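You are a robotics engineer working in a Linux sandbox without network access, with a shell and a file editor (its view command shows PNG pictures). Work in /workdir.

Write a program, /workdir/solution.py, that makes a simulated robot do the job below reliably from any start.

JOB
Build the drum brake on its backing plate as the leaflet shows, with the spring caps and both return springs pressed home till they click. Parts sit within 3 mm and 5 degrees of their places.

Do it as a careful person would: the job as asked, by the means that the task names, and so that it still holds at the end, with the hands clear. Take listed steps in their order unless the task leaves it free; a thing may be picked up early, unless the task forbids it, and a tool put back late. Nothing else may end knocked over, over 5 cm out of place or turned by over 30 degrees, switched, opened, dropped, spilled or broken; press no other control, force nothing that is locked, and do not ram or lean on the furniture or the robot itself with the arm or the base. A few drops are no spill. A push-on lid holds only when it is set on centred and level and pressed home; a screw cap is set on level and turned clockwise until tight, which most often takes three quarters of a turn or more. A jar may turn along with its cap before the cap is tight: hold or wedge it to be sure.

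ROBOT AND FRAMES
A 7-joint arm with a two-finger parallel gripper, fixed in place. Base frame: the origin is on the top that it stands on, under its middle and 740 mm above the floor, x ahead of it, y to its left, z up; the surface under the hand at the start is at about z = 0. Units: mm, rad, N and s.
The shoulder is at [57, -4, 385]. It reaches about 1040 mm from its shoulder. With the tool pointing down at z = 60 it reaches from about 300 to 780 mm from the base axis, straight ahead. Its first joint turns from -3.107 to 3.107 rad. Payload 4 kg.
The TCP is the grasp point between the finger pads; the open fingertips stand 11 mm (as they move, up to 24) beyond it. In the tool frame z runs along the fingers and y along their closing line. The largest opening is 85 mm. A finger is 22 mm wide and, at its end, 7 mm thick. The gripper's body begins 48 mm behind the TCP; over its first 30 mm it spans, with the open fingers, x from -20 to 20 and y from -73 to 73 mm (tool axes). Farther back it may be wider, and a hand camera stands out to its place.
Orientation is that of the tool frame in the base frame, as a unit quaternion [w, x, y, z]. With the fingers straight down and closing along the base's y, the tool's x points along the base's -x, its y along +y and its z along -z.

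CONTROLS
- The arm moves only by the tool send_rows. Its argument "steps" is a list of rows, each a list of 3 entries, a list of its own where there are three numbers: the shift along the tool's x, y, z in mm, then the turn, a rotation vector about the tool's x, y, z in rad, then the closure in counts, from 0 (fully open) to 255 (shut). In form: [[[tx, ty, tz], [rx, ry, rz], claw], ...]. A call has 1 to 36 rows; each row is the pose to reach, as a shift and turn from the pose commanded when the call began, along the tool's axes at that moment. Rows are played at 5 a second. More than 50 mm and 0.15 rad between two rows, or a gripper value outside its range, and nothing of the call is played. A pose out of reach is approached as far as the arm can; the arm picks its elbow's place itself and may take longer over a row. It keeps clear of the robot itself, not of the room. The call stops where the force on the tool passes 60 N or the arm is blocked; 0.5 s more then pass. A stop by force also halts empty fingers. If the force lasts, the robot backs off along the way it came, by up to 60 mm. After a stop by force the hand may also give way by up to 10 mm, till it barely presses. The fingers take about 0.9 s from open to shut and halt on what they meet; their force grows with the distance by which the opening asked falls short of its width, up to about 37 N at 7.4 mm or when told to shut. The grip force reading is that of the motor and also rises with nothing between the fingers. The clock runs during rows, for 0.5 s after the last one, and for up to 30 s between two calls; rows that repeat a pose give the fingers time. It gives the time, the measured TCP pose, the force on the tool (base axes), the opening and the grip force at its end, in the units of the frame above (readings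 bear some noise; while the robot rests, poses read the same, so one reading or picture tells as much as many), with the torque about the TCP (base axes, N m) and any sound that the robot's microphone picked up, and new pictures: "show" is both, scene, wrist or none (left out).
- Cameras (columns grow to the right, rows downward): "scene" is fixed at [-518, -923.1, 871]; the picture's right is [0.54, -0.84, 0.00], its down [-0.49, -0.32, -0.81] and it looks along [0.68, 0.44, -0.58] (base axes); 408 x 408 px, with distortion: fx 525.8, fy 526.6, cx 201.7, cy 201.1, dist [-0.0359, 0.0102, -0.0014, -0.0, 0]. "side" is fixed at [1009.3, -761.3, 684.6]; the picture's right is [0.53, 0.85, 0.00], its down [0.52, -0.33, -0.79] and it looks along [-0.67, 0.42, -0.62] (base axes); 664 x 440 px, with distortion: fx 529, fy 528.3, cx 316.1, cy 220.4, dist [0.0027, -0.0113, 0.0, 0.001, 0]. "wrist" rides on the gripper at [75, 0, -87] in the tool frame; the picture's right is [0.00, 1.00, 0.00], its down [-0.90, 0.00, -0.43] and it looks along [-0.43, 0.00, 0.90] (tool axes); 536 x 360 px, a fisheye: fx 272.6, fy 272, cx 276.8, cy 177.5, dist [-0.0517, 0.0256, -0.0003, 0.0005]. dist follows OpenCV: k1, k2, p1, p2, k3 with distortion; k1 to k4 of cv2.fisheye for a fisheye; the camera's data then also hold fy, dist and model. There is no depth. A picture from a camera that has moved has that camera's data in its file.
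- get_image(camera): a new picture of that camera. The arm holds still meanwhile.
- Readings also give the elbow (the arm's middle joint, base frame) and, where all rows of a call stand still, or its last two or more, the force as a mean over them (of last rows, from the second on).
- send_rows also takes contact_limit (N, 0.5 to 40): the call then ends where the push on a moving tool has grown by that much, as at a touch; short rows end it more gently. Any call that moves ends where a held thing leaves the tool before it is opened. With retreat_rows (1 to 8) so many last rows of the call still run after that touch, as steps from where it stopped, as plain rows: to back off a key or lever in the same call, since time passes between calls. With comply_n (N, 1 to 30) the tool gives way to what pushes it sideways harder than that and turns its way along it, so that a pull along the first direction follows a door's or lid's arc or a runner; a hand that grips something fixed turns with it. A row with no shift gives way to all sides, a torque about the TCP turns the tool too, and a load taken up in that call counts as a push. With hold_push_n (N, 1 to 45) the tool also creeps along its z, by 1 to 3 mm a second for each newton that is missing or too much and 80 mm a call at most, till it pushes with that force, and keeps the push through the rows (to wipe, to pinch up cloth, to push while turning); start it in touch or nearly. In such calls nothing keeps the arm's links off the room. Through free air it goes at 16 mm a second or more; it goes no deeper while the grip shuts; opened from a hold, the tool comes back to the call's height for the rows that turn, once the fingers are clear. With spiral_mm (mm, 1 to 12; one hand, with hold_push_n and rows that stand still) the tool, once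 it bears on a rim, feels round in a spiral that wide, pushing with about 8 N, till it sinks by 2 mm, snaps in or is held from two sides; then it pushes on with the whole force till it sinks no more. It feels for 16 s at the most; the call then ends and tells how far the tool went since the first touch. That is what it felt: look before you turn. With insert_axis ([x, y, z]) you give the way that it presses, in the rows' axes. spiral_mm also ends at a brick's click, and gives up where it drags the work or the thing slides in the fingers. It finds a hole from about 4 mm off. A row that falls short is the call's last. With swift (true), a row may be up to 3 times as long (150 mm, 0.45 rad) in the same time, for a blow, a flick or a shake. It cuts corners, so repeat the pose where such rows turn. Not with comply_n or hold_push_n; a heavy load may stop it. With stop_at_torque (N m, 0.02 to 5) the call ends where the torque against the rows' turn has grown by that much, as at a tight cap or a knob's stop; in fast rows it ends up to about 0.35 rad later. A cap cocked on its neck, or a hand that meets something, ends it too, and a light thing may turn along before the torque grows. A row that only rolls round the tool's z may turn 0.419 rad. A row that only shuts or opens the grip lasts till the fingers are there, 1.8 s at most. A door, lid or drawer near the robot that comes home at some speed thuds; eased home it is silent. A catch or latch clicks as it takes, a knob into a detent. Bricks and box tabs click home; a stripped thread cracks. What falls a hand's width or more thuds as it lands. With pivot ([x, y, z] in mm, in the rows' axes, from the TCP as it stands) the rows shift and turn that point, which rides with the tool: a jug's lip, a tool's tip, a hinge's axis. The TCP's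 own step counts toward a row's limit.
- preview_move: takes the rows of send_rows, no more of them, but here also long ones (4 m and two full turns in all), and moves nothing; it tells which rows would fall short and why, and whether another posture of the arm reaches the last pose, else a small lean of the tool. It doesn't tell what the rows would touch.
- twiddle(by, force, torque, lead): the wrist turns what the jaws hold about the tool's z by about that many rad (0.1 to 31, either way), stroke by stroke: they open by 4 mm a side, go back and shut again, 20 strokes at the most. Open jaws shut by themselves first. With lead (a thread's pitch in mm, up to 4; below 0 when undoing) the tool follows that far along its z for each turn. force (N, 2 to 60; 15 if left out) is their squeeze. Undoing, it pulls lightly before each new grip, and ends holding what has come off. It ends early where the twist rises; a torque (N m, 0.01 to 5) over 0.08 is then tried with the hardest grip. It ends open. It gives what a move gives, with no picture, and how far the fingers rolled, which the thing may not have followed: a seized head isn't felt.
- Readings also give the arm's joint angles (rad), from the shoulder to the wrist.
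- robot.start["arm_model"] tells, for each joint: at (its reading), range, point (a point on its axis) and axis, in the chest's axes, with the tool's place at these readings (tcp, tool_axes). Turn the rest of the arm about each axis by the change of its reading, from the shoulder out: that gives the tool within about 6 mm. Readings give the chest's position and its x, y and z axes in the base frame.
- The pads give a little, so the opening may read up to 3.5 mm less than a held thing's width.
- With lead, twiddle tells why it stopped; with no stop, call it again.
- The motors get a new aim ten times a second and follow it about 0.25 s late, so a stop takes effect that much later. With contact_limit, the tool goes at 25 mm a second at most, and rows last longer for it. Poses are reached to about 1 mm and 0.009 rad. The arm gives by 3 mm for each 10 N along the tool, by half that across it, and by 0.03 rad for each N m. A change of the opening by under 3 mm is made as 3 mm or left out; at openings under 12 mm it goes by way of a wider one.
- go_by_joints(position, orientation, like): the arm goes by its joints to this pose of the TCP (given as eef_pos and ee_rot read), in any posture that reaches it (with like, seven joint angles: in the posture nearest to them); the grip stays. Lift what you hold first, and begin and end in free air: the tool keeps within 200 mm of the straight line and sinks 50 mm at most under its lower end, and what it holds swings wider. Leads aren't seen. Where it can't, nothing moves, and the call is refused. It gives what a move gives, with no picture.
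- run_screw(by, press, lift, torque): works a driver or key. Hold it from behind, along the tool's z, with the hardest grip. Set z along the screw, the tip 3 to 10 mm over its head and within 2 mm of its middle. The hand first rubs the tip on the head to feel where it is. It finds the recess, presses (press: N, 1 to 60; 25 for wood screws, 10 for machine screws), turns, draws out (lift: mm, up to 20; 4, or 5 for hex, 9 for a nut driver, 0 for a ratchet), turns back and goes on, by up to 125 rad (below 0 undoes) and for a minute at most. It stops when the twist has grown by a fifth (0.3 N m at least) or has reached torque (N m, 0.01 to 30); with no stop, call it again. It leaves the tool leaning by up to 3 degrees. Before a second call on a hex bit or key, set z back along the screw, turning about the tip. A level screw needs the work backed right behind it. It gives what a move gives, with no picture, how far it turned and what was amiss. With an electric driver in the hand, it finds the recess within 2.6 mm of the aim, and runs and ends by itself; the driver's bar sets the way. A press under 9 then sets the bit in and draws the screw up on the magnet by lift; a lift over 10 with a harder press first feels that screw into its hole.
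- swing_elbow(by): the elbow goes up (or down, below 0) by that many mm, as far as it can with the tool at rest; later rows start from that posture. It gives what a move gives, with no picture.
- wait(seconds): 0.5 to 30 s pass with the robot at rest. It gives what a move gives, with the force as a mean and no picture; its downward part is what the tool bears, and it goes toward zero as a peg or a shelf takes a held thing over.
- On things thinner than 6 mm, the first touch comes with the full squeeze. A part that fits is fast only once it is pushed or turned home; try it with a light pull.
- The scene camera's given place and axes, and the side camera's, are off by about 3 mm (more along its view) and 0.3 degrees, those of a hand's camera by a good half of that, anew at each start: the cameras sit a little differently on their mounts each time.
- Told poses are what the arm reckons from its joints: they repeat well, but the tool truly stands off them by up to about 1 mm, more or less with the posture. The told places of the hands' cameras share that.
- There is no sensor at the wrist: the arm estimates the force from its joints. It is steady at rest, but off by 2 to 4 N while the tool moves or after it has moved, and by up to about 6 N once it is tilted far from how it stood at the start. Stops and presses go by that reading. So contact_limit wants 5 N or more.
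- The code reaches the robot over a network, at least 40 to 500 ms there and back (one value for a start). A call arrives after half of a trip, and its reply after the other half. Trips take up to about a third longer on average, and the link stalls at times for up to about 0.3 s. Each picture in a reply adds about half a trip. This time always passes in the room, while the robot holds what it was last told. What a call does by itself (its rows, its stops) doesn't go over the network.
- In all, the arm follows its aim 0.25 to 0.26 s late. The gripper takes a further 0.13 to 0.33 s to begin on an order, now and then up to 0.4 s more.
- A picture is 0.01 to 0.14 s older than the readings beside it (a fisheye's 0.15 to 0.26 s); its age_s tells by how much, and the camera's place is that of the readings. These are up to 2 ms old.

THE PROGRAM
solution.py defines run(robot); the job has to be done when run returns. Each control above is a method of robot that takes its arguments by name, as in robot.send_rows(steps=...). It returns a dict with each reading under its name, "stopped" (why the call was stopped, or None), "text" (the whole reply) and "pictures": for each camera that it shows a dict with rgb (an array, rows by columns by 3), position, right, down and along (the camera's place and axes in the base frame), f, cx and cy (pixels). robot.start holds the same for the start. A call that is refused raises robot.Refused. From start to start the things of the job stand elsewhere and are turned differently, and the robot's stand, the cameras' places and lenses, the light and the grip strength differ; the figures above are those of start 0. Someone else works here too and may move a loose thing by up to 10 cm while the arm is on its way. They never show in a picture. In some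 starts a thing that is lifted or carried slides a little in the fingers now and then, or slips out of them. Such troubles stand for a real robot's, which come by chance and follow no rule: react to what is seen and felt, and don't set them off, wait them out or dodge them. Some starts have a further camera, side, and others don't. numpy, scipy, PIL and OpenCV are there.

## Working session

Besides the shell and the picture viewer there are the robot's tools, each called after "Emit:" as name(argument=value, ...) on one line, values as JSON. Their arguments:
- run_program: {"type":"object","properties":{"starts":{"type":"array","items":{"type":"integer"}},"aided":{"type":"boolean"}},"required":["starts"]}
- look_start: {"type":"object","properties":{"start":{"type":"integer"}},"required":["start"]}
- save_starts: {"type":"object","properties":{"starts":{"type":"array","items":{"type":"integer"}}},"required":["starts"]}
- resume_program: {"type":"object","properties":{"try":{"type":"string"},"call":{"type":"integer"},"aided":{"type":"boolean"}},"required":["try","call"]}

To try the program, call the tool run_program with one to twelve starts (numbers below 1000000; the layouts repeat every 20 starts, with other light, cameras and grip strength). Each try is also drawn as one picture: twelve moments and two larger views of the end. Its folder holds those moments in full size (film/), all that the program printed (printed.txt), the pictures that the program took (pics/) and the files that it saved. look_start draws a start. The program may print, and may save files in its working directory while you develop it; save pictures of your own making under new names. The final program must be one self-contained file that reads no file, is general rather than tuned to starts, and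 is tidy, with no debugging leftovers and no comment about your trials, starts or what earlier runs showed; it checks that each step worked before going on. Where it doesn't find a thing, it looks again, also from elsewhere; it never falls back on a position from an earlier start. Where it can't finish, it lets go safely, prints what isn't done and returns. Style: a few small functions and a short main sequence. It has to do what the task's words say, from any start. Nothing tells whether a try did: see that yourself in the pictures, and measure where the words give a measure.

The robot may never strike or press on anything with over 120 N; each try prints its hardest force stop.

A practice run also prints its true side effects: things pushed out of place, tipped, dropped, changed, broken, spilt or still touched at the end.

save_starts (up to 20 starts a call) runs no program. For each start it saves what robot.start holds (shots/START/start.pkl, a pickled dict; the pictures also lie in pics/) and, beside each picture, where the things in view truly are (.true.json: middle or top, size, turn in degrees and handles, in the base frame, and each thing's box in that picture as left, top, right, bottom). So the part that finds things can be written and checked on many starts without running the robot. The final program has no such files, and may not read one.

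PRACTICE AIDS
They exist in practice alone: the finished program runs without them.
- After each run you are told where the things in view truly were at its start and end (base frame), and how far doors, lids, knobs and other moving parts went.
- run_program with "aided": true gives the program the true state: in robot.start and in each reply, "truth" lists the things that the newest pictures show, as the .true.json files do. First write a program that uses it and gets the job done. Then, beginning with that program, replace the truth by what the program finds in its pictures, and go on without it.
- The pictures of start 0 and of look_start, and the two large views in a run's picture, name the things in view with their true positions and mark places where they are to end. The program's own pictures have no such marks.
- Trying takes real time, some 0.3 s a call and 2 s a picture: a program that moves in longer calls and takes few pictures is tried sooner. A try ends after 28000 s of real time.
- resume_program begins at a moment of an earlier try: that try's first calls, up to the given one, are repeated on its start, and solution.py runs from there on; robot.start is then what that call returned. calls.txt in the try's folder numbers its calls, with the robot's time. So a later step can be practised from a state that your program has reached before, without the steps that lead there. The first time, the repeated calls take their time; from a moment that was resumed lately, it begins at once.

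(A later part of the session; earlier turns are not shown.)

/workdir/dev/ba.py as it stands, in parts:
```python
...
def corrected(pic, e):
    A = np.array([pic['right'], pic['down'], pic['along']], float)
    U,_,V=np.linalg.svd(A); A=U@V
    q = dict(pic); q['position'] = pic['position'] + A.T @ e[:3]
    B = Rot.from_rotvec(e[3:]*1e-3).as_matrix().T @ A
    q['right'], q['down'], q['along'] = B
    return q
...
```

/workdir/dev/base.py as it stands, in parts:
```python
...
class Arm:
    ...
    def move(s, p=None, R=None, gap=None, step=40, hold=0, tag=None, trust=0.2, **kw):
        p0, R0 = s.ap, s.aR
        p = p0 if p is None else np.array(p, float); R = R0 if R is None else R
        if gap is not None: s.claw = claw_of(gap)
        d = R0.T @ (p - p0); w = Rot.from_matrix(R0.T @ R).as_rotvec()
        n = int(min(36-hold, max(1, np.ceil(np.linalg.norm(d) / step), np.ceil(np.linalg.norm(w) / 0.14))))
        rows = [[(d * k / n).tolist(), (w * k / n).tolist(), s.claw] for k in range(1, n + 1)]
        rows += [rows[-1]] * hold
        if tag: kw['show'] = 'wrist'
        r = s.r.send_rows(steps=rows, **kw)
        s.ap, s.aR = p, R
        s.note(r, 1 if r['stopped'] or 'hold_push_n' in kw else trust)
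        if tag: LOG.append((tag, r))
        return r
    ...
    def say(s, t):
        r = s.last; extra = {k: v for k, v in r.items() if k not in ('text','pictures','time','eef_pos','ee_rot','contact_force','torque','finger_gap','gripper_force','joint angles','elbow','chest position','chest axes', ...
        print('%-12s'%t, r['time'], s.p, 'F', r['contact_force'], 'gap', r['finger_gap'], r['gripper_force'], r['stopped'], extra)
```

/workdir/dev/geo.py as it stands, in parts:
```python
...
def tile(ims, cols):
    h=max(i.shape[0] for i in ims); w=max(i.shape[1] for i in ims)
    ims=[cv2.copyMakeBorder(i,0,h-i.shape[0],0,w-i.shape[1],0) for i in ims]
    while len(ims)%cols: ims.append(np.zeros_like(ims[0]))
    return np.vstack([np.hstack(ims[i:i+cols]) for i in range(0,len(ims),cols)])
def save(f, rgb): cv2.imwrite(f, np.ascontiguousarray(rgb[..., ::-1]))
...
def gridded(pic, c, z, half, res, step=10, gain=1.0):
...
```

View /workdir/pics/a1.png

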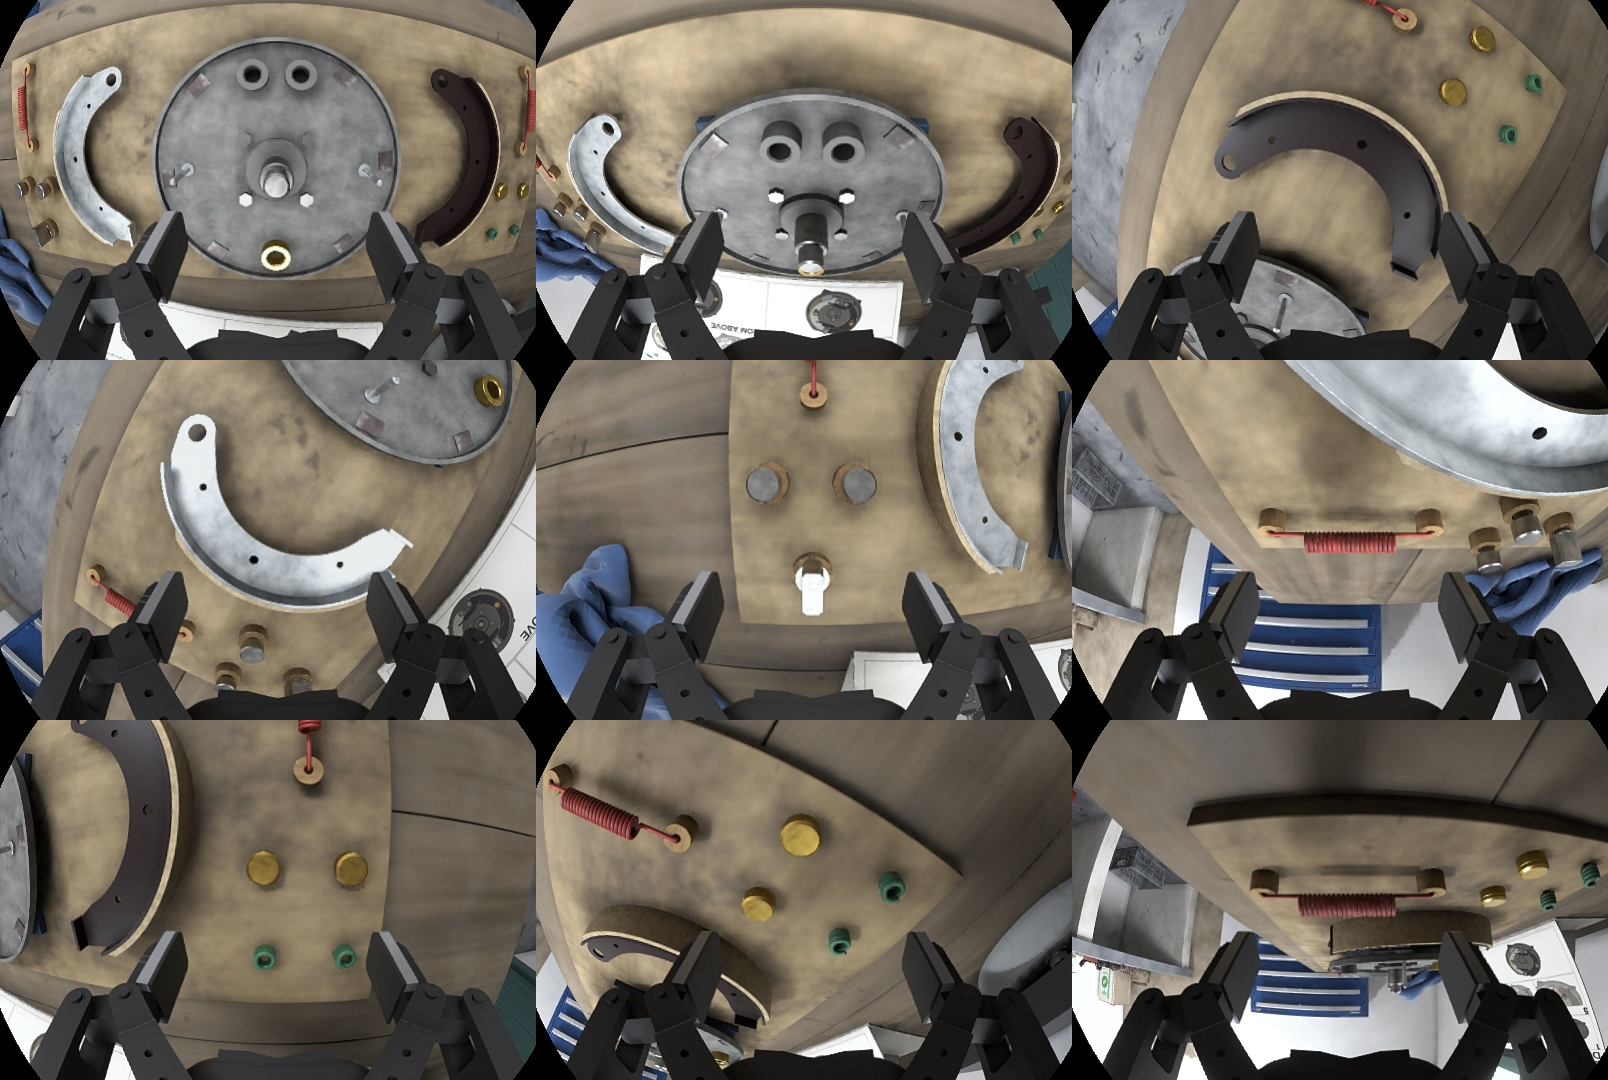

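View /workdir/pics/a2.png

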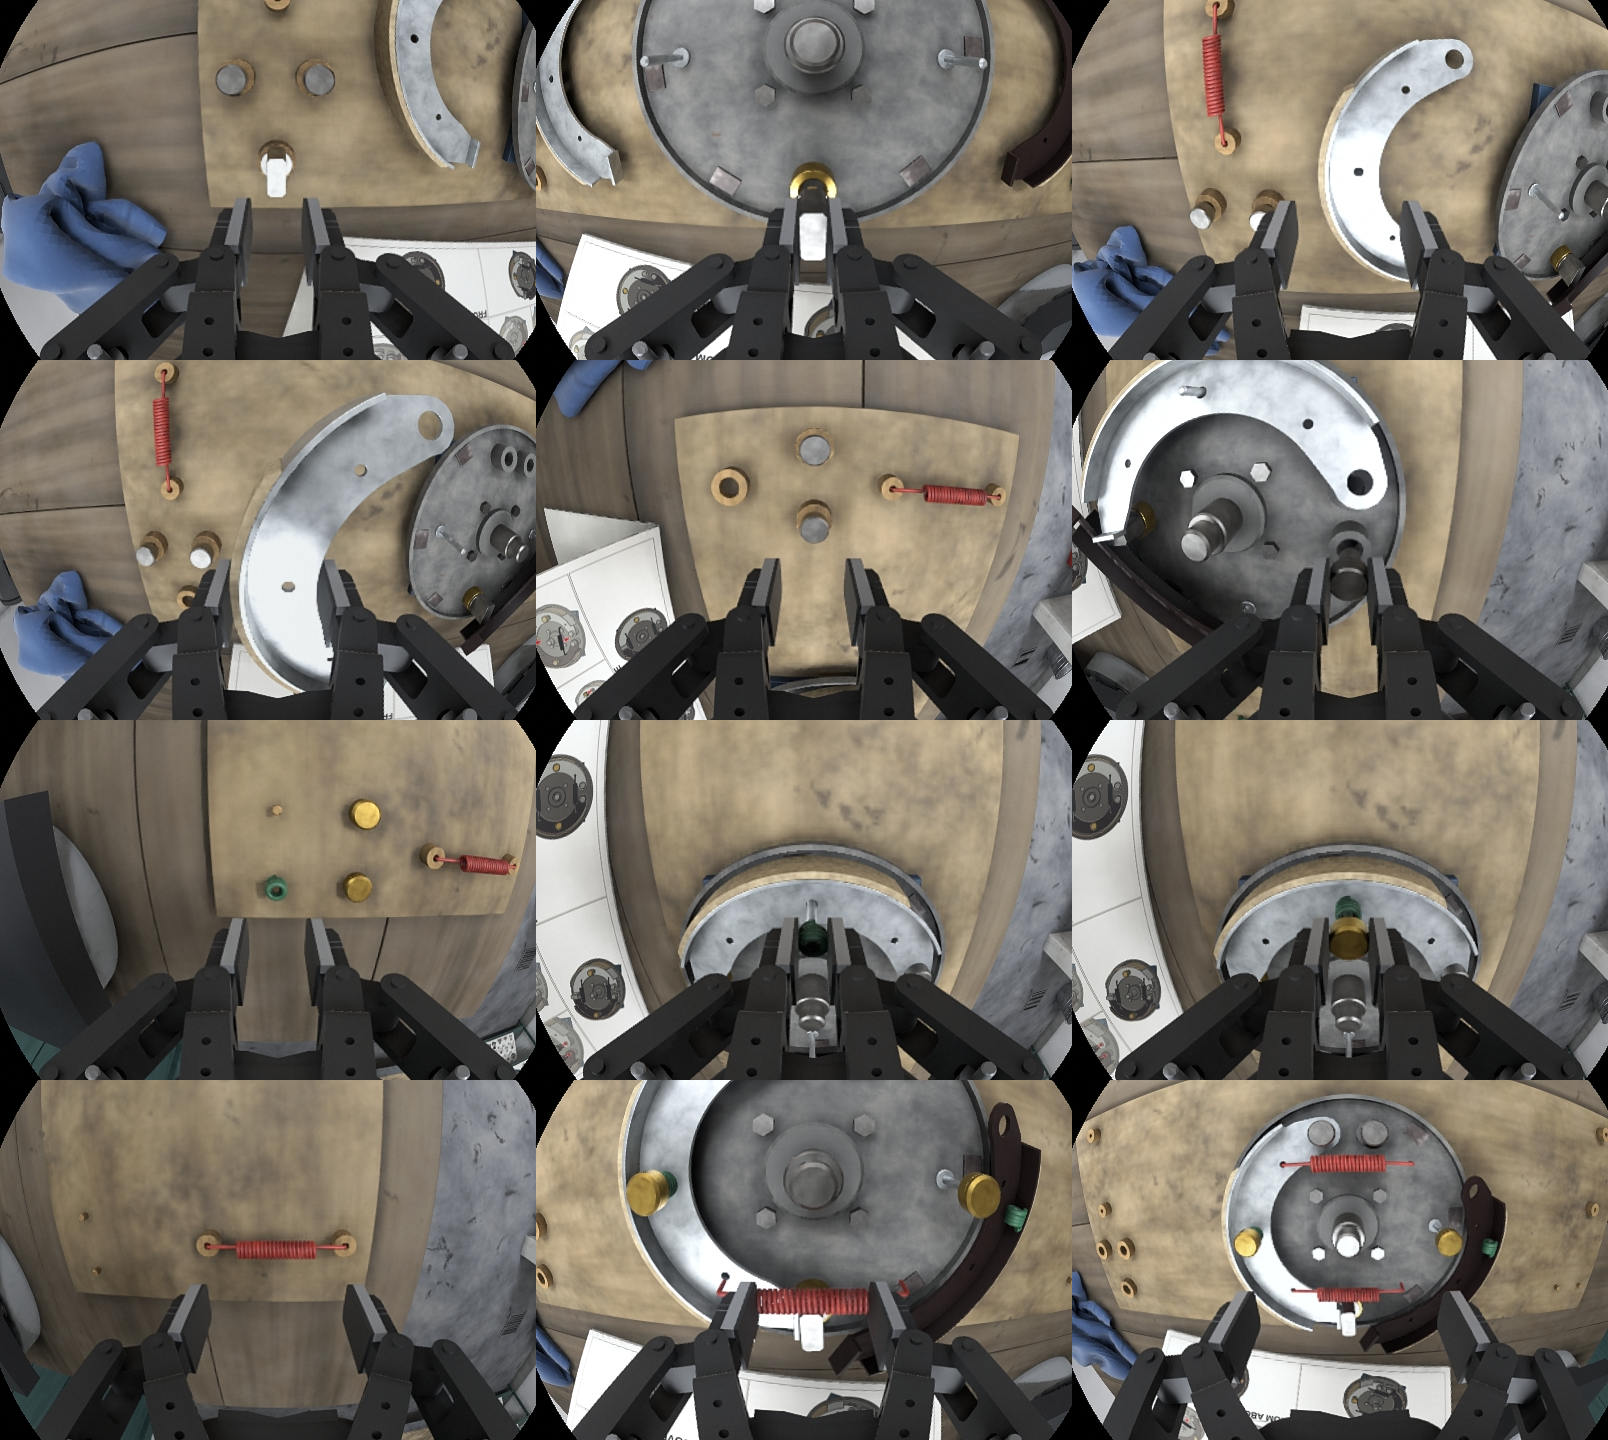

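```bash
cd /workdir; cat dev/f2.py | head -30; python -c "
import sys; sys.path.insert(0,'dev')
from ba import *
L=pickle.load(open('dev/survey.pkl','rb')); e=pickle.load(open('dev/e9.pkl','rb'))
W=lambda i:corrected(L[i][1]['pictures']['wrist'],e)
a=gridded(W(19),(508.4+50,-354.85),28.5,100,.25)
b=gridded(W(18),(508.4+50,-354.85),28.5,100,.25)
save('pics/a1.png',tile([a,b],2))
"
```

```text
from ba import *
L=pickle.load(open('dev/survey.pkl','rb')); W=lambda i:L[i][1]['pictures']['wrist']
e0=pickle.load(open('dev/e9.pkl','rb'))
ims=[]
for sg,x0,idx in ((1,508,range(16,21)),(-1,232,range(11,16))):
    def model(p):
        def T(pt):
            P,t=pt; m=np.array([sg,1,1]); return P*m+[p['x'],p['y'],0], t*m
        zw=p['zw']
        return {k:T(v) for k,v in dict(
          eye=circ([p['ex'],p['ey'],zw],p['er']), h0=circ([p['h0x'],p['h0y'],zw],p['h0r'],16),
          h1=circ([p['h1x'],p['h1y'],zw],p['hr'],12),h2=circ([p['h2x'],p['h2y'],zw],p['hr'],12),
          eyeo=circ([p['ex'],p['ey'],zw],p['eor'],20,120,270),
          inner=circ([p['ix'],p['iy'],zw],p['ir'],30,-45,45),
          rimi=circ([0,0,p['zt']],p['rr'],60,-60,68), lin=circ([0,0,p['zl']],p['lr'],50,-32 if sg>0 else -55,60 if sg>0 else 55),
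          rimo=circ([0,0,p['zt']],p['rro'],50,-60,60)).items()}
    par=dict(x=x0,y=-355,zw=29,ex=18,ey=-76.5,er=6.3,h0x=75.5,h0y=0,h0r=3.2,h1x=48,h1y=54,h2x=48,h2y=-54,hr=2.4,eor=13,ix=0,iy=0,ir=62,zt=42,rr=93,zl=41,lr=100,rro=96)
    pics=[W(i) for i in idx]
    e,p,cp,P=bundle(pics,model,par,e0,free_cam=False,reaches=(4,3,2,1.5,1.5))
    ims.append(overlay(cp[1],P,[x0+sg*50,-350,30],np.array([110,150]),3))
    ims.append(gridded(cp[1],[p['x']+sg*50,p['y']],p['zw'],100,0.225,gain=1 if sg>0 else 2)[:,200:-200])
save('pics/a1.png',tile(ims,2)[:, :])
save('pics/a1.png',np.hstack([cv2.copyMakeBorder(i,0,903-i.shape[0],0,0,0) for i in ims]))
```

View /workdir/pics/a1.png

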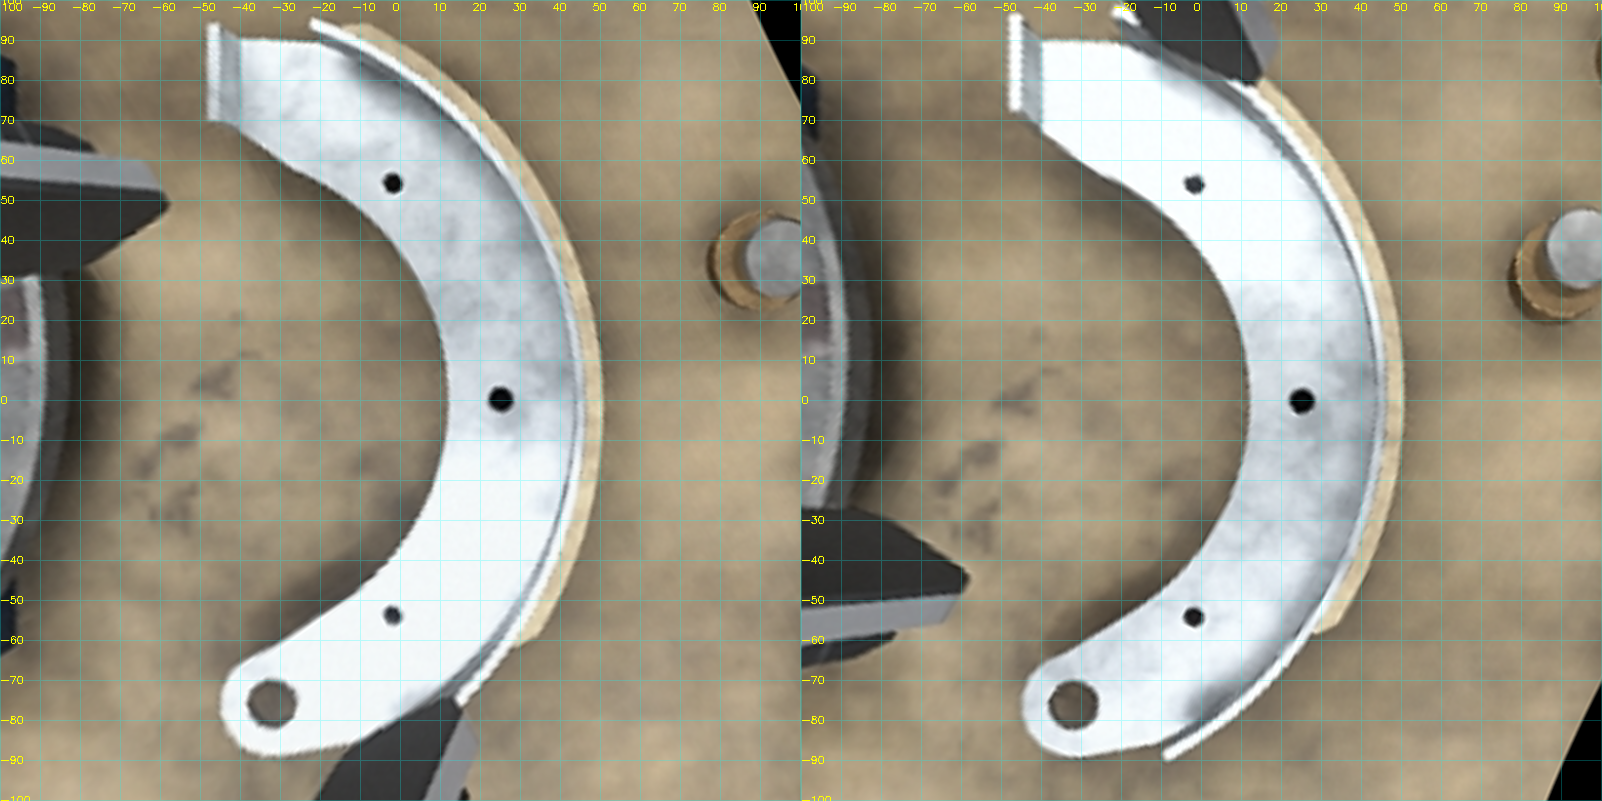

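```bash
cd /workdir; df -h . | tail -1; du -sh runs/*; ls runs/006_start9 runs/006_start9/pics | head -20; python -c "
import pickle,numpy as np
for i in (0,1,5,10,19):
    s=pickle.load(open(f'shots/{i}/start.pkl','rb')); m=s['arm_model']
    print(i, s['chest position'], m if i==0 else [j['point'] for j in m['joints'][:2]] if 'joints' in m else m.keys())
"
```

```text
/dev/vda        252G  1.7G   80G   3% /
9.6M	runs/002_start0
9.5M	runs/003_start9
35M	runs/004_start9
4.5M	runs/005_start9
73M	runs/006_start9
runs/006_start9:
calls.txt
film
film.png
log.pkl
pics
printed.txt
solution.py

runs/006_start9/pics:
000_scene.json
000_scene.png
000_side.json
000_side.png
000_wrist.json
000_wrist.png
004_wrist.json
004_wrist.png
005_wrist.json
005_wrist.png
0 [-0.0, -0.1, 384.9] {'at': [-0.6072, 0.82275, -1.14162, 1.56783, 0.7737, 1.26257, 2.48116], 'range': [[-3.05433, 3.05433], [-2.19911, 2.19911], [-3.05433, 3.05433], [0.03491, 2.53073], [-3.05433, 3.05433], [-2.04204, 2.04204], [-3.05433, 3.05433]], 'point': [[60.0, 0.0, -128.3], [56.9, -4.4, 0.0], [179.9, -97.6, 143.1], [304.9, -181.2, 290.5], [460.1, -55.0, 231.6], [539.7, 7.0, 199.5], [539.6, 7.3, 32.0]], 'axis': [[0.0, 0.0, 1.0], [0.5705, 0.8213, 0.0], [-0.602, 0.4182, -0.6803], [-0.2706, 0.6947, 0.6665], [-0.753, -0.5841, 0.303], [-0.6127, 0.7903, 0.0007], [0.0001, -0.0008, 1.0]], 'slides': [False, False, False, False, False, False, False], 'tcp': [539.6, 7.4, -110.0], 'tool_axes': [[-1.0, 0.0008, 0.0001], [0.0008, 1.0, 0.0008], [-0.0001, 0.0008, -1.0]]}
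1 [-0.1, 0.1, 384.8] dict_keys(['at', 'range', 'point', 'axis', 'slides', 'tcp', 'tool_axes'])
5 [-0.2, 0.2, 384.9] dict_keys(['at', 'range', 'point', 'axis', 'slides', 'tcp', 'tool_axes'])
10 [-0.0, -0.0, 384.9] dict_keys(['at', 'range', 'point', 'axis', 'slides', 'tcp', 'tool_axes'])
19 [0.1, 0.0, 384.8] dict_keys(['at', 'range', 'point', 'axis', 'slides', 'tcp', 'tool_axes'])
```

```bash
cd /workdir; cat > dev/main.py <<'EOF'
"""Builds the drum brake on its backing plate, guided by the hand camera."""
from dataclasses import dataclass

import cv2
import numpy as np
from scipy.ndimage import gaussian_filter1d
from scipy.spatial.transform import Rotation

TOOL_DOWN = np.diag([1.0, -1.0, -1.0, 1.0])
ARM_AXIS = np.array([60.0, 0.0])
BOARD_TOP = 12.0
OPEN = 85.0


class Trouble(Exception):
    """A step that did not work."""


# ---------------------------------------------------------------- poses (4 x 4, mm and rad)

def pose(x=0.0, y=0.0, z=0.0, yaw=0.0):
    return motion([x, y, z, 0, 0, yaw])


def motion(twist):
    T = np.eye(4)
    T[:3, :3], T[:3, 3] = Rotation.from_rotvec(twist[3:]).as_matrix(), twist[:3]
    return T


def twist_between(A, B):
    T = np.linalg.inv(A) @ B
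    return np.r_[T[:3, 3], Rotation.from_matrix(T[:3, :3]).as_rotvec()]


def apply(T, points):
    return points @ T[:3, :3].T + T[:3, 3]


def raised(T, height):
    return pose(z=height) @ T


def at_height(T, z):
    return raised(T, z - T[2, 3])


def yaw_of(T):
    return np.arctan2(T[1, 0], T[0, 0])


def wrap(angle):
    return (angle + np.pi) % (2 * np.pi) - np.pi


def unit(v):
    return v / (np.linalg.norm(v, axis=-1, keepdims=True) + 1e-9)


def hand(x, y, z, heading):
    """The tool pointing down, with its camera on the side of the heading."""
    return pose(x, y, z, heading) @ TOOL_DOWN


def azimuth(T):
    return np.arctan2(*(T[:2, 3] - ARM_AXIS)[::-1])


def fingertip(gap):
    """How far the fingertips stand beyond the TCP."""
    return np.sqrt(57.5 ** 2 - (gap / 2 - 5.7) ** 2) - 33


# ---------------------------------------------------------------- shapes
# A shape is a list of edge points: place, direction, and the signed radius of a rod seen in outline.

def arc(x, y, z, radius, start=0, end=360):
    count = int(np.clip(radius * np.radians(end - start) / 1.5, 12, 60))
    a = np.radians(start + (np.arange(count) + 0.5) * (end - start) / count)
    return np.c_[x + radius * np.cos(a), y + radius * np.sin(a), z + 0 * a, -np.sin(a), np.cos(a), 0 * a, 0 * a]


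def edge(a, b, radius=0.0):
    a, b = np.array(a, float), np.array(b, float)
    count = int(max(4, np.linalg.norm(b - a) / 2))
    along = (np.arange(count)[:, None] + 0.5) / count
    return np.c_[a + along * (b - a), np.tile(np.r_[unit(b - a), radius], (count, 1))]


def rod(a, b, radius):
    return np.vstack([edge(a, b, radius), edge(a, b, -radius)])


def outline(corners, z):
    return np.vstack([edge((*a, z), (*b, z)) for a, b in zip(corners, corners[1:])])


def paired(shape):
    return np.vstack([shape, mirrored(shape)])


def mirrored(shape):
    return shape * [-1, 1, 1, -1, 1, 1, 1]


def shoe_shape(lining):
    """A right-hand shoe about the centre of its arc."""
    web = 16.5
    return np.vstack([arc(18, -76, web, 6.3), arc(18, -76, web, 13, 120, 270), arc(75, 0, web, 3),
                      arc(48, 54, web, 2.3), arc(48, -54, web, 2.3), arc(0, 0, web, 62, -48, 48),
                      outline([(39, -48.2), (13, -63.9)], web), outline([(39, 48.2), (26, 56), (12, 65)], web),
                      outline([(12, 90), (24, 90)], web), arc(0, 0, 29, 100, *lining)])


PLATE = np.vstack([arc(0, 0, 40, 104.4, 0, 180), arc(0, 0, 40, 104.4, 180, 360), arc(0, 0, 40, 108),
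                   arc(0, 0, 82, 7.5), arc(0, 0, 42, 24), arc(0, 78, 47, 13), arc(0, 78, 47, 8.2),
                   paired(np.vstack([arc(18, -76, 49.5, 11.8), arc(18, -76, 48.3, 6.3), arc(75, 0, 36.3, 5.6)]))])


@dataclass
class Part:
    name: str
    shape: np.ndarray
    face: float            # height of the face that is looked for, over the part's foot
    colour: str
    turns: int             # how many ways round it looks the same, 0 if it is round
    width: float           # between the fingers
    grip: tuple            # x and y of the TCP, z of the fingertips and heading, in the part's frame
    rest: float            # z of its foot on the board
    entry: float           # how far it is lowered from its first possible touch to its seat
    clicks: bool = False


SOUTH, EAST = -np.pi / 2, 0.0
CAM = Part("brake cam", outline([(-6, -13), (6, -13), (6, 13), (-6, 13), (-6, -13)], 37),
           37, "metal", 2, 12, (0, 0, 17, SOUTH), 12, 14)
LEADING = Part("leading shoe", mirrored(shoe_shape((-55, 55))), 16.5, "dark", 1, 39, (-81, 0, 7, SOUTH), 12, 36)
TRAILING = Part("trailing shoe", shoe_shape((-32, 60)), 16.5, "metal", 1, 39, (81, 0, 7, SOUTH), 12, 36)
ANCHOR = Part("anchor pin", arc(0, 0, 28, 9.3), 28, "metal", 0, 19, (0, 0, 18.5, EAST), 12, 17)
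STEADY = Part("steady spring", np.vstack([arc(0, 0, 15, 7.3), arc(0, 0, 15.5, 3.5)]),
              15, "green", 0, 15, (0, 0, 3, EAST), 12, 23)
CAP = Part("spring cap", arc(0, 0, 9.5, 10), 9.5, "gold", 0, 20, (0, 0, 1.5, EAST), 12, 8, True)
RETURN = Part("return spring", np.vstack([rod((-26, 0, 17.7), (26, 0, 17.7), 6.5),
                                          paired(np.vstack([rod((31, 0, 12.3), (46, 0, 12.3), 1.3),
                                                            edge((27.5, -4, 17.7), (27.5, 4, 17.7))]))]),
              17.7, "red", 2, 54, (0, 0, 15, SOUTH), 13, 11, True)

# The leaflet's steps: each part with the place of its foot on the plate.
STEPS = [(CAM, (0, 78, 34)), (LEADING, (0, 0, 36)), (TRAILING, (0, 0, 36)),
         (ANCHOR, (-18, -76, 36)), (ANCHOR, (18, -76, 36)), (STEADY, (-75, 0, 52.5)), (STEADY, (75, 0, 52.5)),
         (CAP, (-75, 0, 69)), (CAP, (75, 0, 69)), (RETURN, (0, 54, 42)), (RETURN, (0, -54, 42))]


# ---------------------------------------------------------------- pictures

class View:
    """A picture with its camera; one from the hand also knows what the fingers hide."""

    def __init__(self, picture, mount=np.zeros(6), tool=None, gap=OPEN):
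        self.picture, self.tool, self.gap = picture, tool, gap
        self.image = 16 * np.sqrt(picture["rgb"].astype(np.float32) + 4)
        self.told = np.eye(4)
        self.told[:3, :3] = Rotation.from_matrix(
            np.array([picture[axis] for axis in ("right", "down", "along")]).T).as_matrix()
        self.told[:3, 3] = picture["position"]
        self.camera = self.told @ motion(mount)

    def project(self, points):
        p = self.picture
        c = (points - self.camera[:3, 3]) @ self.camera[:3, :3]
        k, radial = p.get("dist", [0, 0]), np.hypot(c[..., 0], c[..., 1]) + 1e-9
        r = np.arctan2(radial, c[..., 2])
        if p.get("model") != "fisheye":
            r = np.tan(np.minimum(r, 1.0))
        scale = r * (1 + k[0] * r ** 2 + k[1] * r ** 4) / radial
        return np.stack([p["cx"] + p["f"] * scale * c[..., 0], p["cy"] + p.get("fy", p["f"]) * scale * c[..., 1]], -1)

    def sees(self, points):
        size = np.array(self.image.shape[1::-1])
        offset = self.project(points) - size / 2
        seen = (abs(offset) < size / 2 - 4).all(-1)
        if self.tool is not None:
            seen &= np.linalg.norm(offset, axis=-1) < size[0] / 2
            to_tool = np.linalg.inv(self.tool)
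            eye = apply(to_tool, self.camera[:3, 3])
            ray = apply(to_tool, points) - eye
            for x in (-12, 0, 12):
                share = (x - eye[0]) / np.minimum(ray[..., 0], -1e-6)
                side = abs(eye[1] + share * ray[..., 1]) - self.gap / 2
                back = fingertip(self.gap) - eye[2] - share * ray[..., 2]
                finger = (back > -1) & (side > -1) & (side < 9 + 1.3 * np.maximum(back - 12, 0))
                seen &= ~((share < 1) & (finger | (back > 60)))
        return seen

    def trace(self, shape, T):
        """The points in space that make the shape's edges in this view, and their directions."""
        points, along = apply(T, shape[:, :3]), shape[:, 3:6] @ T[:3, :3].T
        return points + shape[:, 6:] * unit(np.cross(along, points - self.camera[:3, 3])), along

    def edges(self, shape, T, reach):
        """For each point of the shape: the edge found across it, its normal, and whether it is seen and found."""
        points, along = self.trace(shape, T)
        pixel = self.project(points)
        tangent = unit(self.project(points + 0.1 * along) - pixel)
        normal = tangent[:, ::-1] * [-1, 1]
        steps = np.arange(-reach - 1, reach + 1.01, 0.25)
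        line = pixel[:, None] + steps[:, None] * normal[:, None]
        profile = sum(cv2.remap(self.image, (line + k * tangent[:, None]).astype(np.float32), None, cv2.INTER_CUBIC)
                      for k in (-1, 0, 1)) / 3
        slope = 4 * np.linalg.norm(gaussian_filter1d(profile, 2, axis=1, order=1), axis=2)
        before, middle, after = slope[:, 3:-5], slope[:, 4:-4], slope[:, 5:-3]
        peaks = middle * (middle >= before) * (middle >= after)
        best = np.arange(len(shape)), (peaks * np.exp(-0.5 * (steps[4:-4] / reach) ** 2)).argmax(1)
        shift = steps[4:-4][best[1]] + np.clip((before - after) / (before + after - 2 * middle - 1e-6), -1, 1)[best] / 8
        return pixel + shift[:, None] * normal, normal, self.sees(points), peaks[best] > 5


def solve(residuals, x, sigma):
    """A few robust Gauss-Newton steps on pixel residuals; x is expected within sigma of zero."""
    for _ in range(3):
        r = residuals(x)
        J = np.stack([(residuals(x + 1e-3 * step) - r) * 1e3 for step in np.diag(sigma)], 1)
        weight = 4 / (1 + (r / (0.4 + np.median(abs(r)))) ** 2) if len(r) else r
        x = x - sigma * np.linalg.solve(J.T @ (weight[:, None] * J) + np.eye(len(x)), J.T @ (weight * r) + x / sigma)
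    return x


def misses(views, shape, T, marks):
    return np.concatenate([((view.project(view.trace(shape, T)[0]) - pixel) * normal).sum(1)[seen & found]
                           for view, (pixel, normal, seen, found) in zip(views, marks)])


def fit(views, shape, T, sigma, reaches=(5, 3, 2, 1.5)):
    """Moves a shape onto the pictures' edges. Gives its pose and the share of its edges that agree."""
    x, sigma = np.zeros(6), np.maximum(sigma, 1e-4)
    for reach in reaches:
        marks = [view.edges(shape, T @ motion(x), reach) for view in views]
        x = solve(lambda x: misses(views, shape, T @ motion(x), marks), x, sigma)
    agreeing = (abs(misses(views, shape, T @ motion(x), marks)) < 0.7).sum()
    return T @ motion(x), agreeing / max(sum(mark[2].sum() for mark in marks), 0.4 * len(shape))


def calibrate(views, plate):
    """Finds how the hand camera sits on its mount, from views of the plate from several sides."""
    def arrange(x):
        for view in views:
            view.camera = view.told @ motion(x[:6])
        return plate @ pose(x[6], x[7], 0, x[8])

    x, sigma = np.zeros(9), np.array([1, 1, 1, 0.003, 0.003, 0.003, 5, 5, 0.1])
    for reach in (8, 6, 4, 3, 2, 1.5, 1.5):
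        T = arrange(x)
        marks = [view.edges(PLATE, T, reach) for view in views]
        x = solve(lambda x: misses(views, PLATE, arrange(x), marks), x, sigma)
    return x[:6], arrange(x)


# ---------------------------------------------------------------- the arm

class Arm:
    """The robot's moves in the base frame; `aim` is the commanded pose and `tool` the measured one."""

    def __init__(self, robot):
        self.robot, self.claw, self.mount, self.aim = robot, 0, np.zeros(6), np.eye(4)
        self.note(robot.start)

    def note(self, reply, trust=1.0):
        w, x, y, z = reply["ee_rot"]
        self.tool = pose(*reply["eef_pos"])
        self.tool[:3, :3] = Rotation.from_quat([x, y, z, w]).as_matrix()
        self.aim = self.aim @ motion(trust * twist_between(self.aim, self.tool))
        self.gap, self.push, self.reply = reply["finger_gap"], reply["contact_force"][2], reply

    def move(self, goal, step=40.0, hold=0, **options):
        twist = twist_between(self.aim, goal)
        count = max(np.linalg.norm(twist[:3]) / step, np.linalg.norm(twist[3:]) / 0.14)
        count = int(np.clip(np.ceil(count), 1, 36 - hold))
        rows = [[(twist[:3] * k / count).tolist(), (twist[3:] * k / count).tolist(), self.claw]
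                for k in range(1, count + 1)]
        reply = self.robot.send_rows(steps=rows + rows[-1:] * hold, **options)
        self.aim = goal
        self.note(reply, 1.0 if reply["stopped"] or "hold_push_n" in options else 0.2)
        return reply

    def travel(self, goal):
        """Goes to a pose in free air with the elbow up."""
        x, y, z, w = Rotation.from_matrix(goal[:3, :3]).as_quat()
        like = [azimuth(goal), 0.7, 0, 1.7, 0, 0.8, wrap(yaw_of(goal) - azimuth(goal))]
        self.note(self.robot.go_by_joints(position=goal[:3, 3].tolist(), orientation=[w, x, y, z], like=like))

    def set_fingers(self, gap):
        self.claw = int(np.clip(round((85.2 - gap) / 0.334), 0, 255))
        self.move(self.aim, hold=2)

    def look(self, goal=None, step=40.0):
        reply = self.move(self.aim if goal is None else goal, step, hold=1, show="wrist")
        return View(reply["pictures"]["wrist"], self.mount, self.tool, self.gap)


def tool_for(part, T):
    """The tool's pose for gripping a part that lies at T; far out it leans to reach."""
    x, y, z, heading = part.grip
    tips = T @ hand(x, y, z, heading)
    lean = np.clip((np.linalg.norm(tips[:2, 3] - ARM_AXIS) - 727) / 140, 0, 0.25)
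    return tips @ pose(z=-4) @ motion([0, 0, 0, 0, lean, 0]) @ pose(z=4 - fingertip(part.width))


def handy(part, T, like):
    """Of the poses that look the same, the one that suits the wrist."""
    if not part.turns:
        return pose(*T[:3, 3], yaw_of(like))
    ways = [T @ pose(yaw=2 * np.pi * k / part.turns) for k in range(part.turns)]
    return min(ways, key=lambda way: abs(wrap(yaw_of(way) + part.grip[3] - azimuth(way) - 0.3)))


# ---------------------------------------------------------------- the job

FLAT = np.array([3, 3, 0, 0, 0, 0.05])
TRAVEL = 150.0


class Bench:
    def __init__(self, robot):
        self.arm = Arm(robot)
        self.plate = None
        self.placed = {}

    def find_plate(self):
        arm = self.arm
        arm.move(at_height(arm.aim, 370))
        plate = guess_plate(self)
        arm.travel(plate @ hand(0, 0, 300, SOUTH))
        self.survey = [arm.look()]
        views = []
        for z, heading in ((165, -np.pi), (125, SOUTH), (165, EAST)):
            arm.travel(plate @ hand(0, 0, z, heading))
            views.append(arm.look())
        arm.mount, self.plate = calibrate(views, plate)
        print("mount", arm.mount * [1, 1, 1, 1e3, 1e3, 1e3], self.plate[:3, 3], yaw_of(self.plate))
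        for u in (-250, 250):
            arm.travel(self.plate @ hand(u, 0, 230, SOUTH))
            self.survey.append(arm.look())

    def pick(self, part):
        arm = self.arm
        T = handy(part, guess_part(self, part), self.plate)
        arm.set_fingers(part.width + 12)
        arm.travel(at_height(tool_for(part, T), TRAVEL))
        for _ in range(8):
            view = arm.look(raised(tool_for(part, T), 45))
            seen, score = fit([view], part.shape, handy(part, guess_part(self, part, T), self.plate), FLAT)
            seen = handy(part, seen, self.plate)
            shift, T = np.linalg.norm(seen[:3, 3] - T[:3, 3]), seen
            print("  seen", T[:3, 3], yaw_of(T), score, shift)
            if shift < 1:
                break
        arm.move(tool_for(part, T), step=5, contact_limit=10)
        view = arm.look()
        seen, score = fit([view], part.shape, T, FLAT)
        print("  at", seen[:3, 3], score, arm.reply["stopped"])
        arm.set_fingers(0)
        held = np.linalg.inv(arm.tool) @ T
        arm.look()
        print("  gap", arm.gap)
        arm.move(raised(arm.aim, 20), step=5)
        arm.look(at_height(arm.aim, TRAVEL))
        return held

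    def place(self, part, held, seat):
        arm = self.arm
        goal = seat @ np.linalg.inv(held)
        arm.move(at_height(goal, TRAVEL))
        view = arm.look(raised(goal, part.entry + 5), step=15)
        if arm.gap < part.width - 5:
            raise Trouble("lost")
        plate, score = fit([view], PLATE, self.plate, FLAT, (3, 2, 1.5))
        print("  plate", twist_between(self.plate, plate), score)
        if part.turns == 1:
            seen, score = fit([view], part.shape, arm.tool @ held, [2, 3, 3, .1, .03, .03], (8, 5, 3, 2, 1.5))
            print("  in hand", twist_between(arm.tool @ held, seen), score)
            held = np.linalg.inv(arm.tool) @ seen
            goal = seat @ np.linalg.inv(held)
            arm.move(raised(goal, part.entry + 5), hold=1)
        arm.move(raised(goal, -4), step=1, contact_limit=8)
        left = arm.tool[2, 3] - goal[2, 3]
        print("  touch", left, arm.reply["contact_force"], arm.reply.get("heard"))
        if left > (6 if part.clicks else 2.5):
            arm.move(arm.aim, hold=3, hold_push_n=12, spiral_mm=3)
            print("  spiral", arm.tool[:3, 3] - goal[:3, 3], arm.reply["stopped"], arm.reply.get("heard"))
        if part.clicks:
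            for depth in (-2, -4, -6, -8):
                arm.move(at_height(arm.aim, goal[2, 3] + depth), step=1, hold=1)
                print("  press", depth, arm.tool[2, 3] - goal[2, 3], arm.push, arm.reply.get("heard"))
                if arm.reply.get("heard"):
                    break
            arm.move(raised(arm.aim, 0.3 * arm.push))
        arm.look()
        arm.set_fingers(part.width + 7)
        arm.move(raised(arm.aim, 25), step=10)
        view = arm.look(raised(goal, 50))
        seen, score = fit([view], part.shape, seat, FLAT)
        print("  placed", twist_between(seat, seen), score)
        arm.move(at_height(arm.aim, TRAVEL))
        return seen

    def seat(self, part, spot):
        seat = self.plate @ pose(*spot)
        if part is RETURN:
            left, right = (apply(self.placed[s.name], np.array([x, spot[1], 6])) for s, x in ((LEADING, -48), (TRAILING, 48)))
            seat = pose(*(left + right) / 2, np.arctan2(*(right - left)[1::-1]))
        return seat


def run(robot):
    bench = Bench(robot)
    bench.find_plate()
    for part, spot in STEPS:
        print("==", part.name, bench.arm.reply["time"])
        held = bench.pick(part)
        try:
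            bench.placed[part.name] = bench.place(part, held, bench.seat(part, spot))
        except Trouble as trouble:
            print(trouble)
            bench.arm.set_fingers(OPEN)
            bench.arm.look(at_height(bench.arm.aim, 200))
            if part.turns == 1:
                return
    bench.arm.set_fingers(OPEN)
    bench.arm.travel(bench.plate @ hand(0, 20, 170, SOUTH))
    bench.arm.look()
EOF
cat > dev/aid.py <<'EOF'

NAMES = {"leading shoe": "leading brakeshoe", "trailing shoe": "trailing brakeshoe"}
def guess_plate(bench):
    t = TRUTH['brake cam'][0]; a = np.radians(t['yaw'])
    return pose(*t['centre'][:2], 0, a) @ pose(-305, -85)
def guess_part(bench, part, near=None):
    name = NAMES.get(part.name, part.name)
    ts = [t for t in bench.arm.reply.get('truth', []) if t['name'] == name] if near is not None else []
    ts = ts or START[name]
    ts = [t for t in ts if np.hypot(*(np.array(t['centre'][:2]) - bench.plate[:2, 3])) > 110]
    if near is None:
        t = ts[0]; START[name] = [s for s in START[name] if s is not t]
    else:
        t = min(ts, key=lambda t: np.hypot(*(np.array(t['centre'][:2]) - near[:2, 3])))
    T = pose(*t['centre'][:2], part.rest, np.radians(t['yaw']))
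    return T @ pose(-np.sign(part.grip[0]) * 52.6, -2.5) if part.turns == 1 else T
EOF
cat > dev/tail.py <<'EOF'

import pickle, sys, time as _time
np.set_printoptions(precision=2, suppress=True, linewidth=160)
LOG, TRUTH, START = [], {}, {}
def _pack(r):
    r = dict(r)
    if r.get('pictures'):
        r['pictures'] = {k: {**p, 'rgb': cv2.imencode('.png', p['rgb'])[1].tobytes()} for k, p in r['pictures'].items()}
    return r
class Spy:
    def __init__(s, robot):
        s.robot = robot; s.start = robot.start; s.Refused = robot.Refused; s.n = 0
        LOG.append(dict(call='start', args={}, reply=_pack(robot.start), where=[], part=None))
        for t in robot.start.get('truth', []):
            TRUTH.setdefault(t['name'], []).append(t); START.setdefault(t['name'], []).append(t)
    def __getattr__(s, name):
        def call(**kw):
            f = sys._getframe(1); where = []; part = None
            while f and f.f_code.co_name != 'run':
                where.append('%s:%d' % (f.f_code.co_name, f.f_lineno)); part = f.f_locals.get('part', part); f = f.f_back
            r = getattr(s.robot, name)(**kw)
            LOG.append(dict(call=name, args=kw, reply=_pack(r), where=where, part=getattr(part, 'name', None)))
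            if r.get('stopped') and 'contact_limit' not in kw: print('   [%d] STOP' % (len(LOG)-1), where, r['stopped'][:110])
            return r
        return call
FITS = []
_View_init = View.__init__
def _init(self, *a, **k):
    _View_init(self, *a, **k); self.index = len(LOG) - 1
View.__init__ = _init
_fit = fit
def fit(views, shape, T, *a, **k):
    out = _fit(views, shape, T, *a, **k)
    FITS.append(dict(views=[(v.index, v.camera) for v in views], shape=shape, T0=T, T=out[0], score=out[1], where=sys._getframe(1).f_code.co_name))
    return out
_run = run
def run(robot):
    t0 = _time.time(); c0 = _time.process_time()
    try:
        _run(Spy(robot))
    finally:
        pickle.dump((LOG, FITS), open('log.pkl', 'wb')); print('calls', len(LOG), 'real', _time.time() - t0, 'cpu', _time.process_time() - c0)
EOF
cat > dev/t1.py <<'EOF'
import sys; sys.path.insert(0,'dev')
from main import *
import geo, pickle, time
np.set_printoptions(precision=2, suppress=True, linewidth=160)
def tool_of(r):
    w,x,y,z=r['ee_rot']; T=pose(*r['eef_pos']); T[:3,:3]=Rotation.from_quat([x,y,z,w]).as_matrix(); return T
V=lambda r,m=np.zeros(6):View(r['pictures']['wrist'],m,tool_of(r),r['finger_gap'])
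L=pickle.load(open('dev/survey.pkl','rb'))
t=time.time(); m,P=calibrate([V(L[i][1]) for i in (2,0,5)],pose(372,-347,0,.02)); print(m*[1,1,1,1e3,1e3,1e3],P[:3,3],yaw_of(P),time.time()-t)
D=dict(pickle.load(open('dev/log6.pkl','rb')))
def draw(v,shape,T,s=4,half=None):
    pts,_=v.trace(shape,T); u=v.project(pts); seen=v.sees(pts); u0=np.round((u.min(0)+u.max(0))/2)
    h=half or int(max((u.max(0)-u.min(0)).max()/2+12,30)); s=400/(2*h+1)
    im=cv2.resize(cv2.getRectSubPix(v.picture['rgb'],(2*h+1,2*h+1),tuple(map(float,u0))),(400,400),interpolation=cv2.INTER_CUBIC)
    for q,k in zip((u-u0+h+.5)*s-.5,seen): cv2.circle(im,(int(q[0]*16),int(q[1]*16)),20,(255,0,255) if k else (0,255,255),-1,cv2.LINE_AA,4)
    return im
ims=[]
for k,part,T in (('cam',CAM,pose(675,-260,12)),('trailing',TRAILING,pose(508,-355,12)),('anchor 1',ANCHOR,pose(650,-320,12)),('steady 2',STEADY,pose(38,-260,12)),('cap 1',CAP,pose(90,-317,12)),('return 1',RETURN,pose(65,-422,13,np.pi/2))):
    for s in ('hover','at'):
        v=V(D[k+' '+s],m); t=time.time(); S,q=fit([v],part.shape,T@pose(1,1),FLAT); print(k,s,twist_between(T,S),q,time.time()-t); ims.append(draw(v,part.shape,S))
geo.save('pics/a1.png',geo.tile(ims,4))
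ims=[]
for i in (30,31,32,33,34,36):
    v=V(L[i][1],m); g=np.mgrid[-300:300:1.,-300:300:1.].reshape(2,-1).T; Pn=np.c_[g+v.tool[:2,3],np.zeros(len(g))]; u=v.project(Pn[~v.sees(Pn)]).round().astype(int); im=v.picture['rgb'].copy(); ok=(u>=0).all(1)&(u<[536,360]).all(1); im[u[ok,1],u[ok,0],0]=200; ims.append(im)
geo.save('pics/a2.png',geo.tile(ims,3))
EOF
python dev/t1.py
```

```text
[ 0.09  2.1   1.24 -2.01  2.27  0.63] [ 370.25 -344.96    0.  ] -0.004102026258018714 0.6864609718322754
cam hover [ 0.29 -0.31 -0.    0.   -0.   -0.02] 0.8157894736842105 0.05111551284790039
cam at [-0.2  -0.05 -0.    0.   -0.   -0.  ] 0.7631578947368421 0.0428006649017334
trailing hover [ 0.49  0.14  0.    0.   -0.   -0.01] 0.8944954128440367 0.06647205352783203
trailing at [ 0.03  0.46  0.    0.   -0.   -0.  ] 0.9050279329608939 0.0635690689086914
anchor 1 hover [ 0.98 -0.18  0.    0.    0.   -0.  ] 0.7631578947368421 0.041635990142822266
anchor 1 at [1.08 0.02 0.   0.   0.   0.  ] 0.9736842105263158 0.04425621032714844
steady 2 hover [ 2.06 -0.4   0.    0.    0.   -0.  ] 0.6818181818181818 0.048163414001464844
steady 2 at [ 2.25 -0.79 -0.    0.   -0.    0.07] 0.6590909090909091 0.04277443885803223
cap 1 hover [ 0.91 -0.18  0.   -0.    0.   -0.  ] 1.0 0.0493013858795166
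cap 1 at [ 0.86 -0.24 -0.    0.   -0.   -0.  ] 0.8536585365853658 0.04236578941345215
return 1 hover [ 2.58 -0.17 -0.    0.   -0.   -0.  ] 0.2159090909090909 0.04778242111206055
return 1 at [-0.59  0.02 -0.    0.   -0.   -0.01] 0.32857142857142857 0.051827192306518555
```

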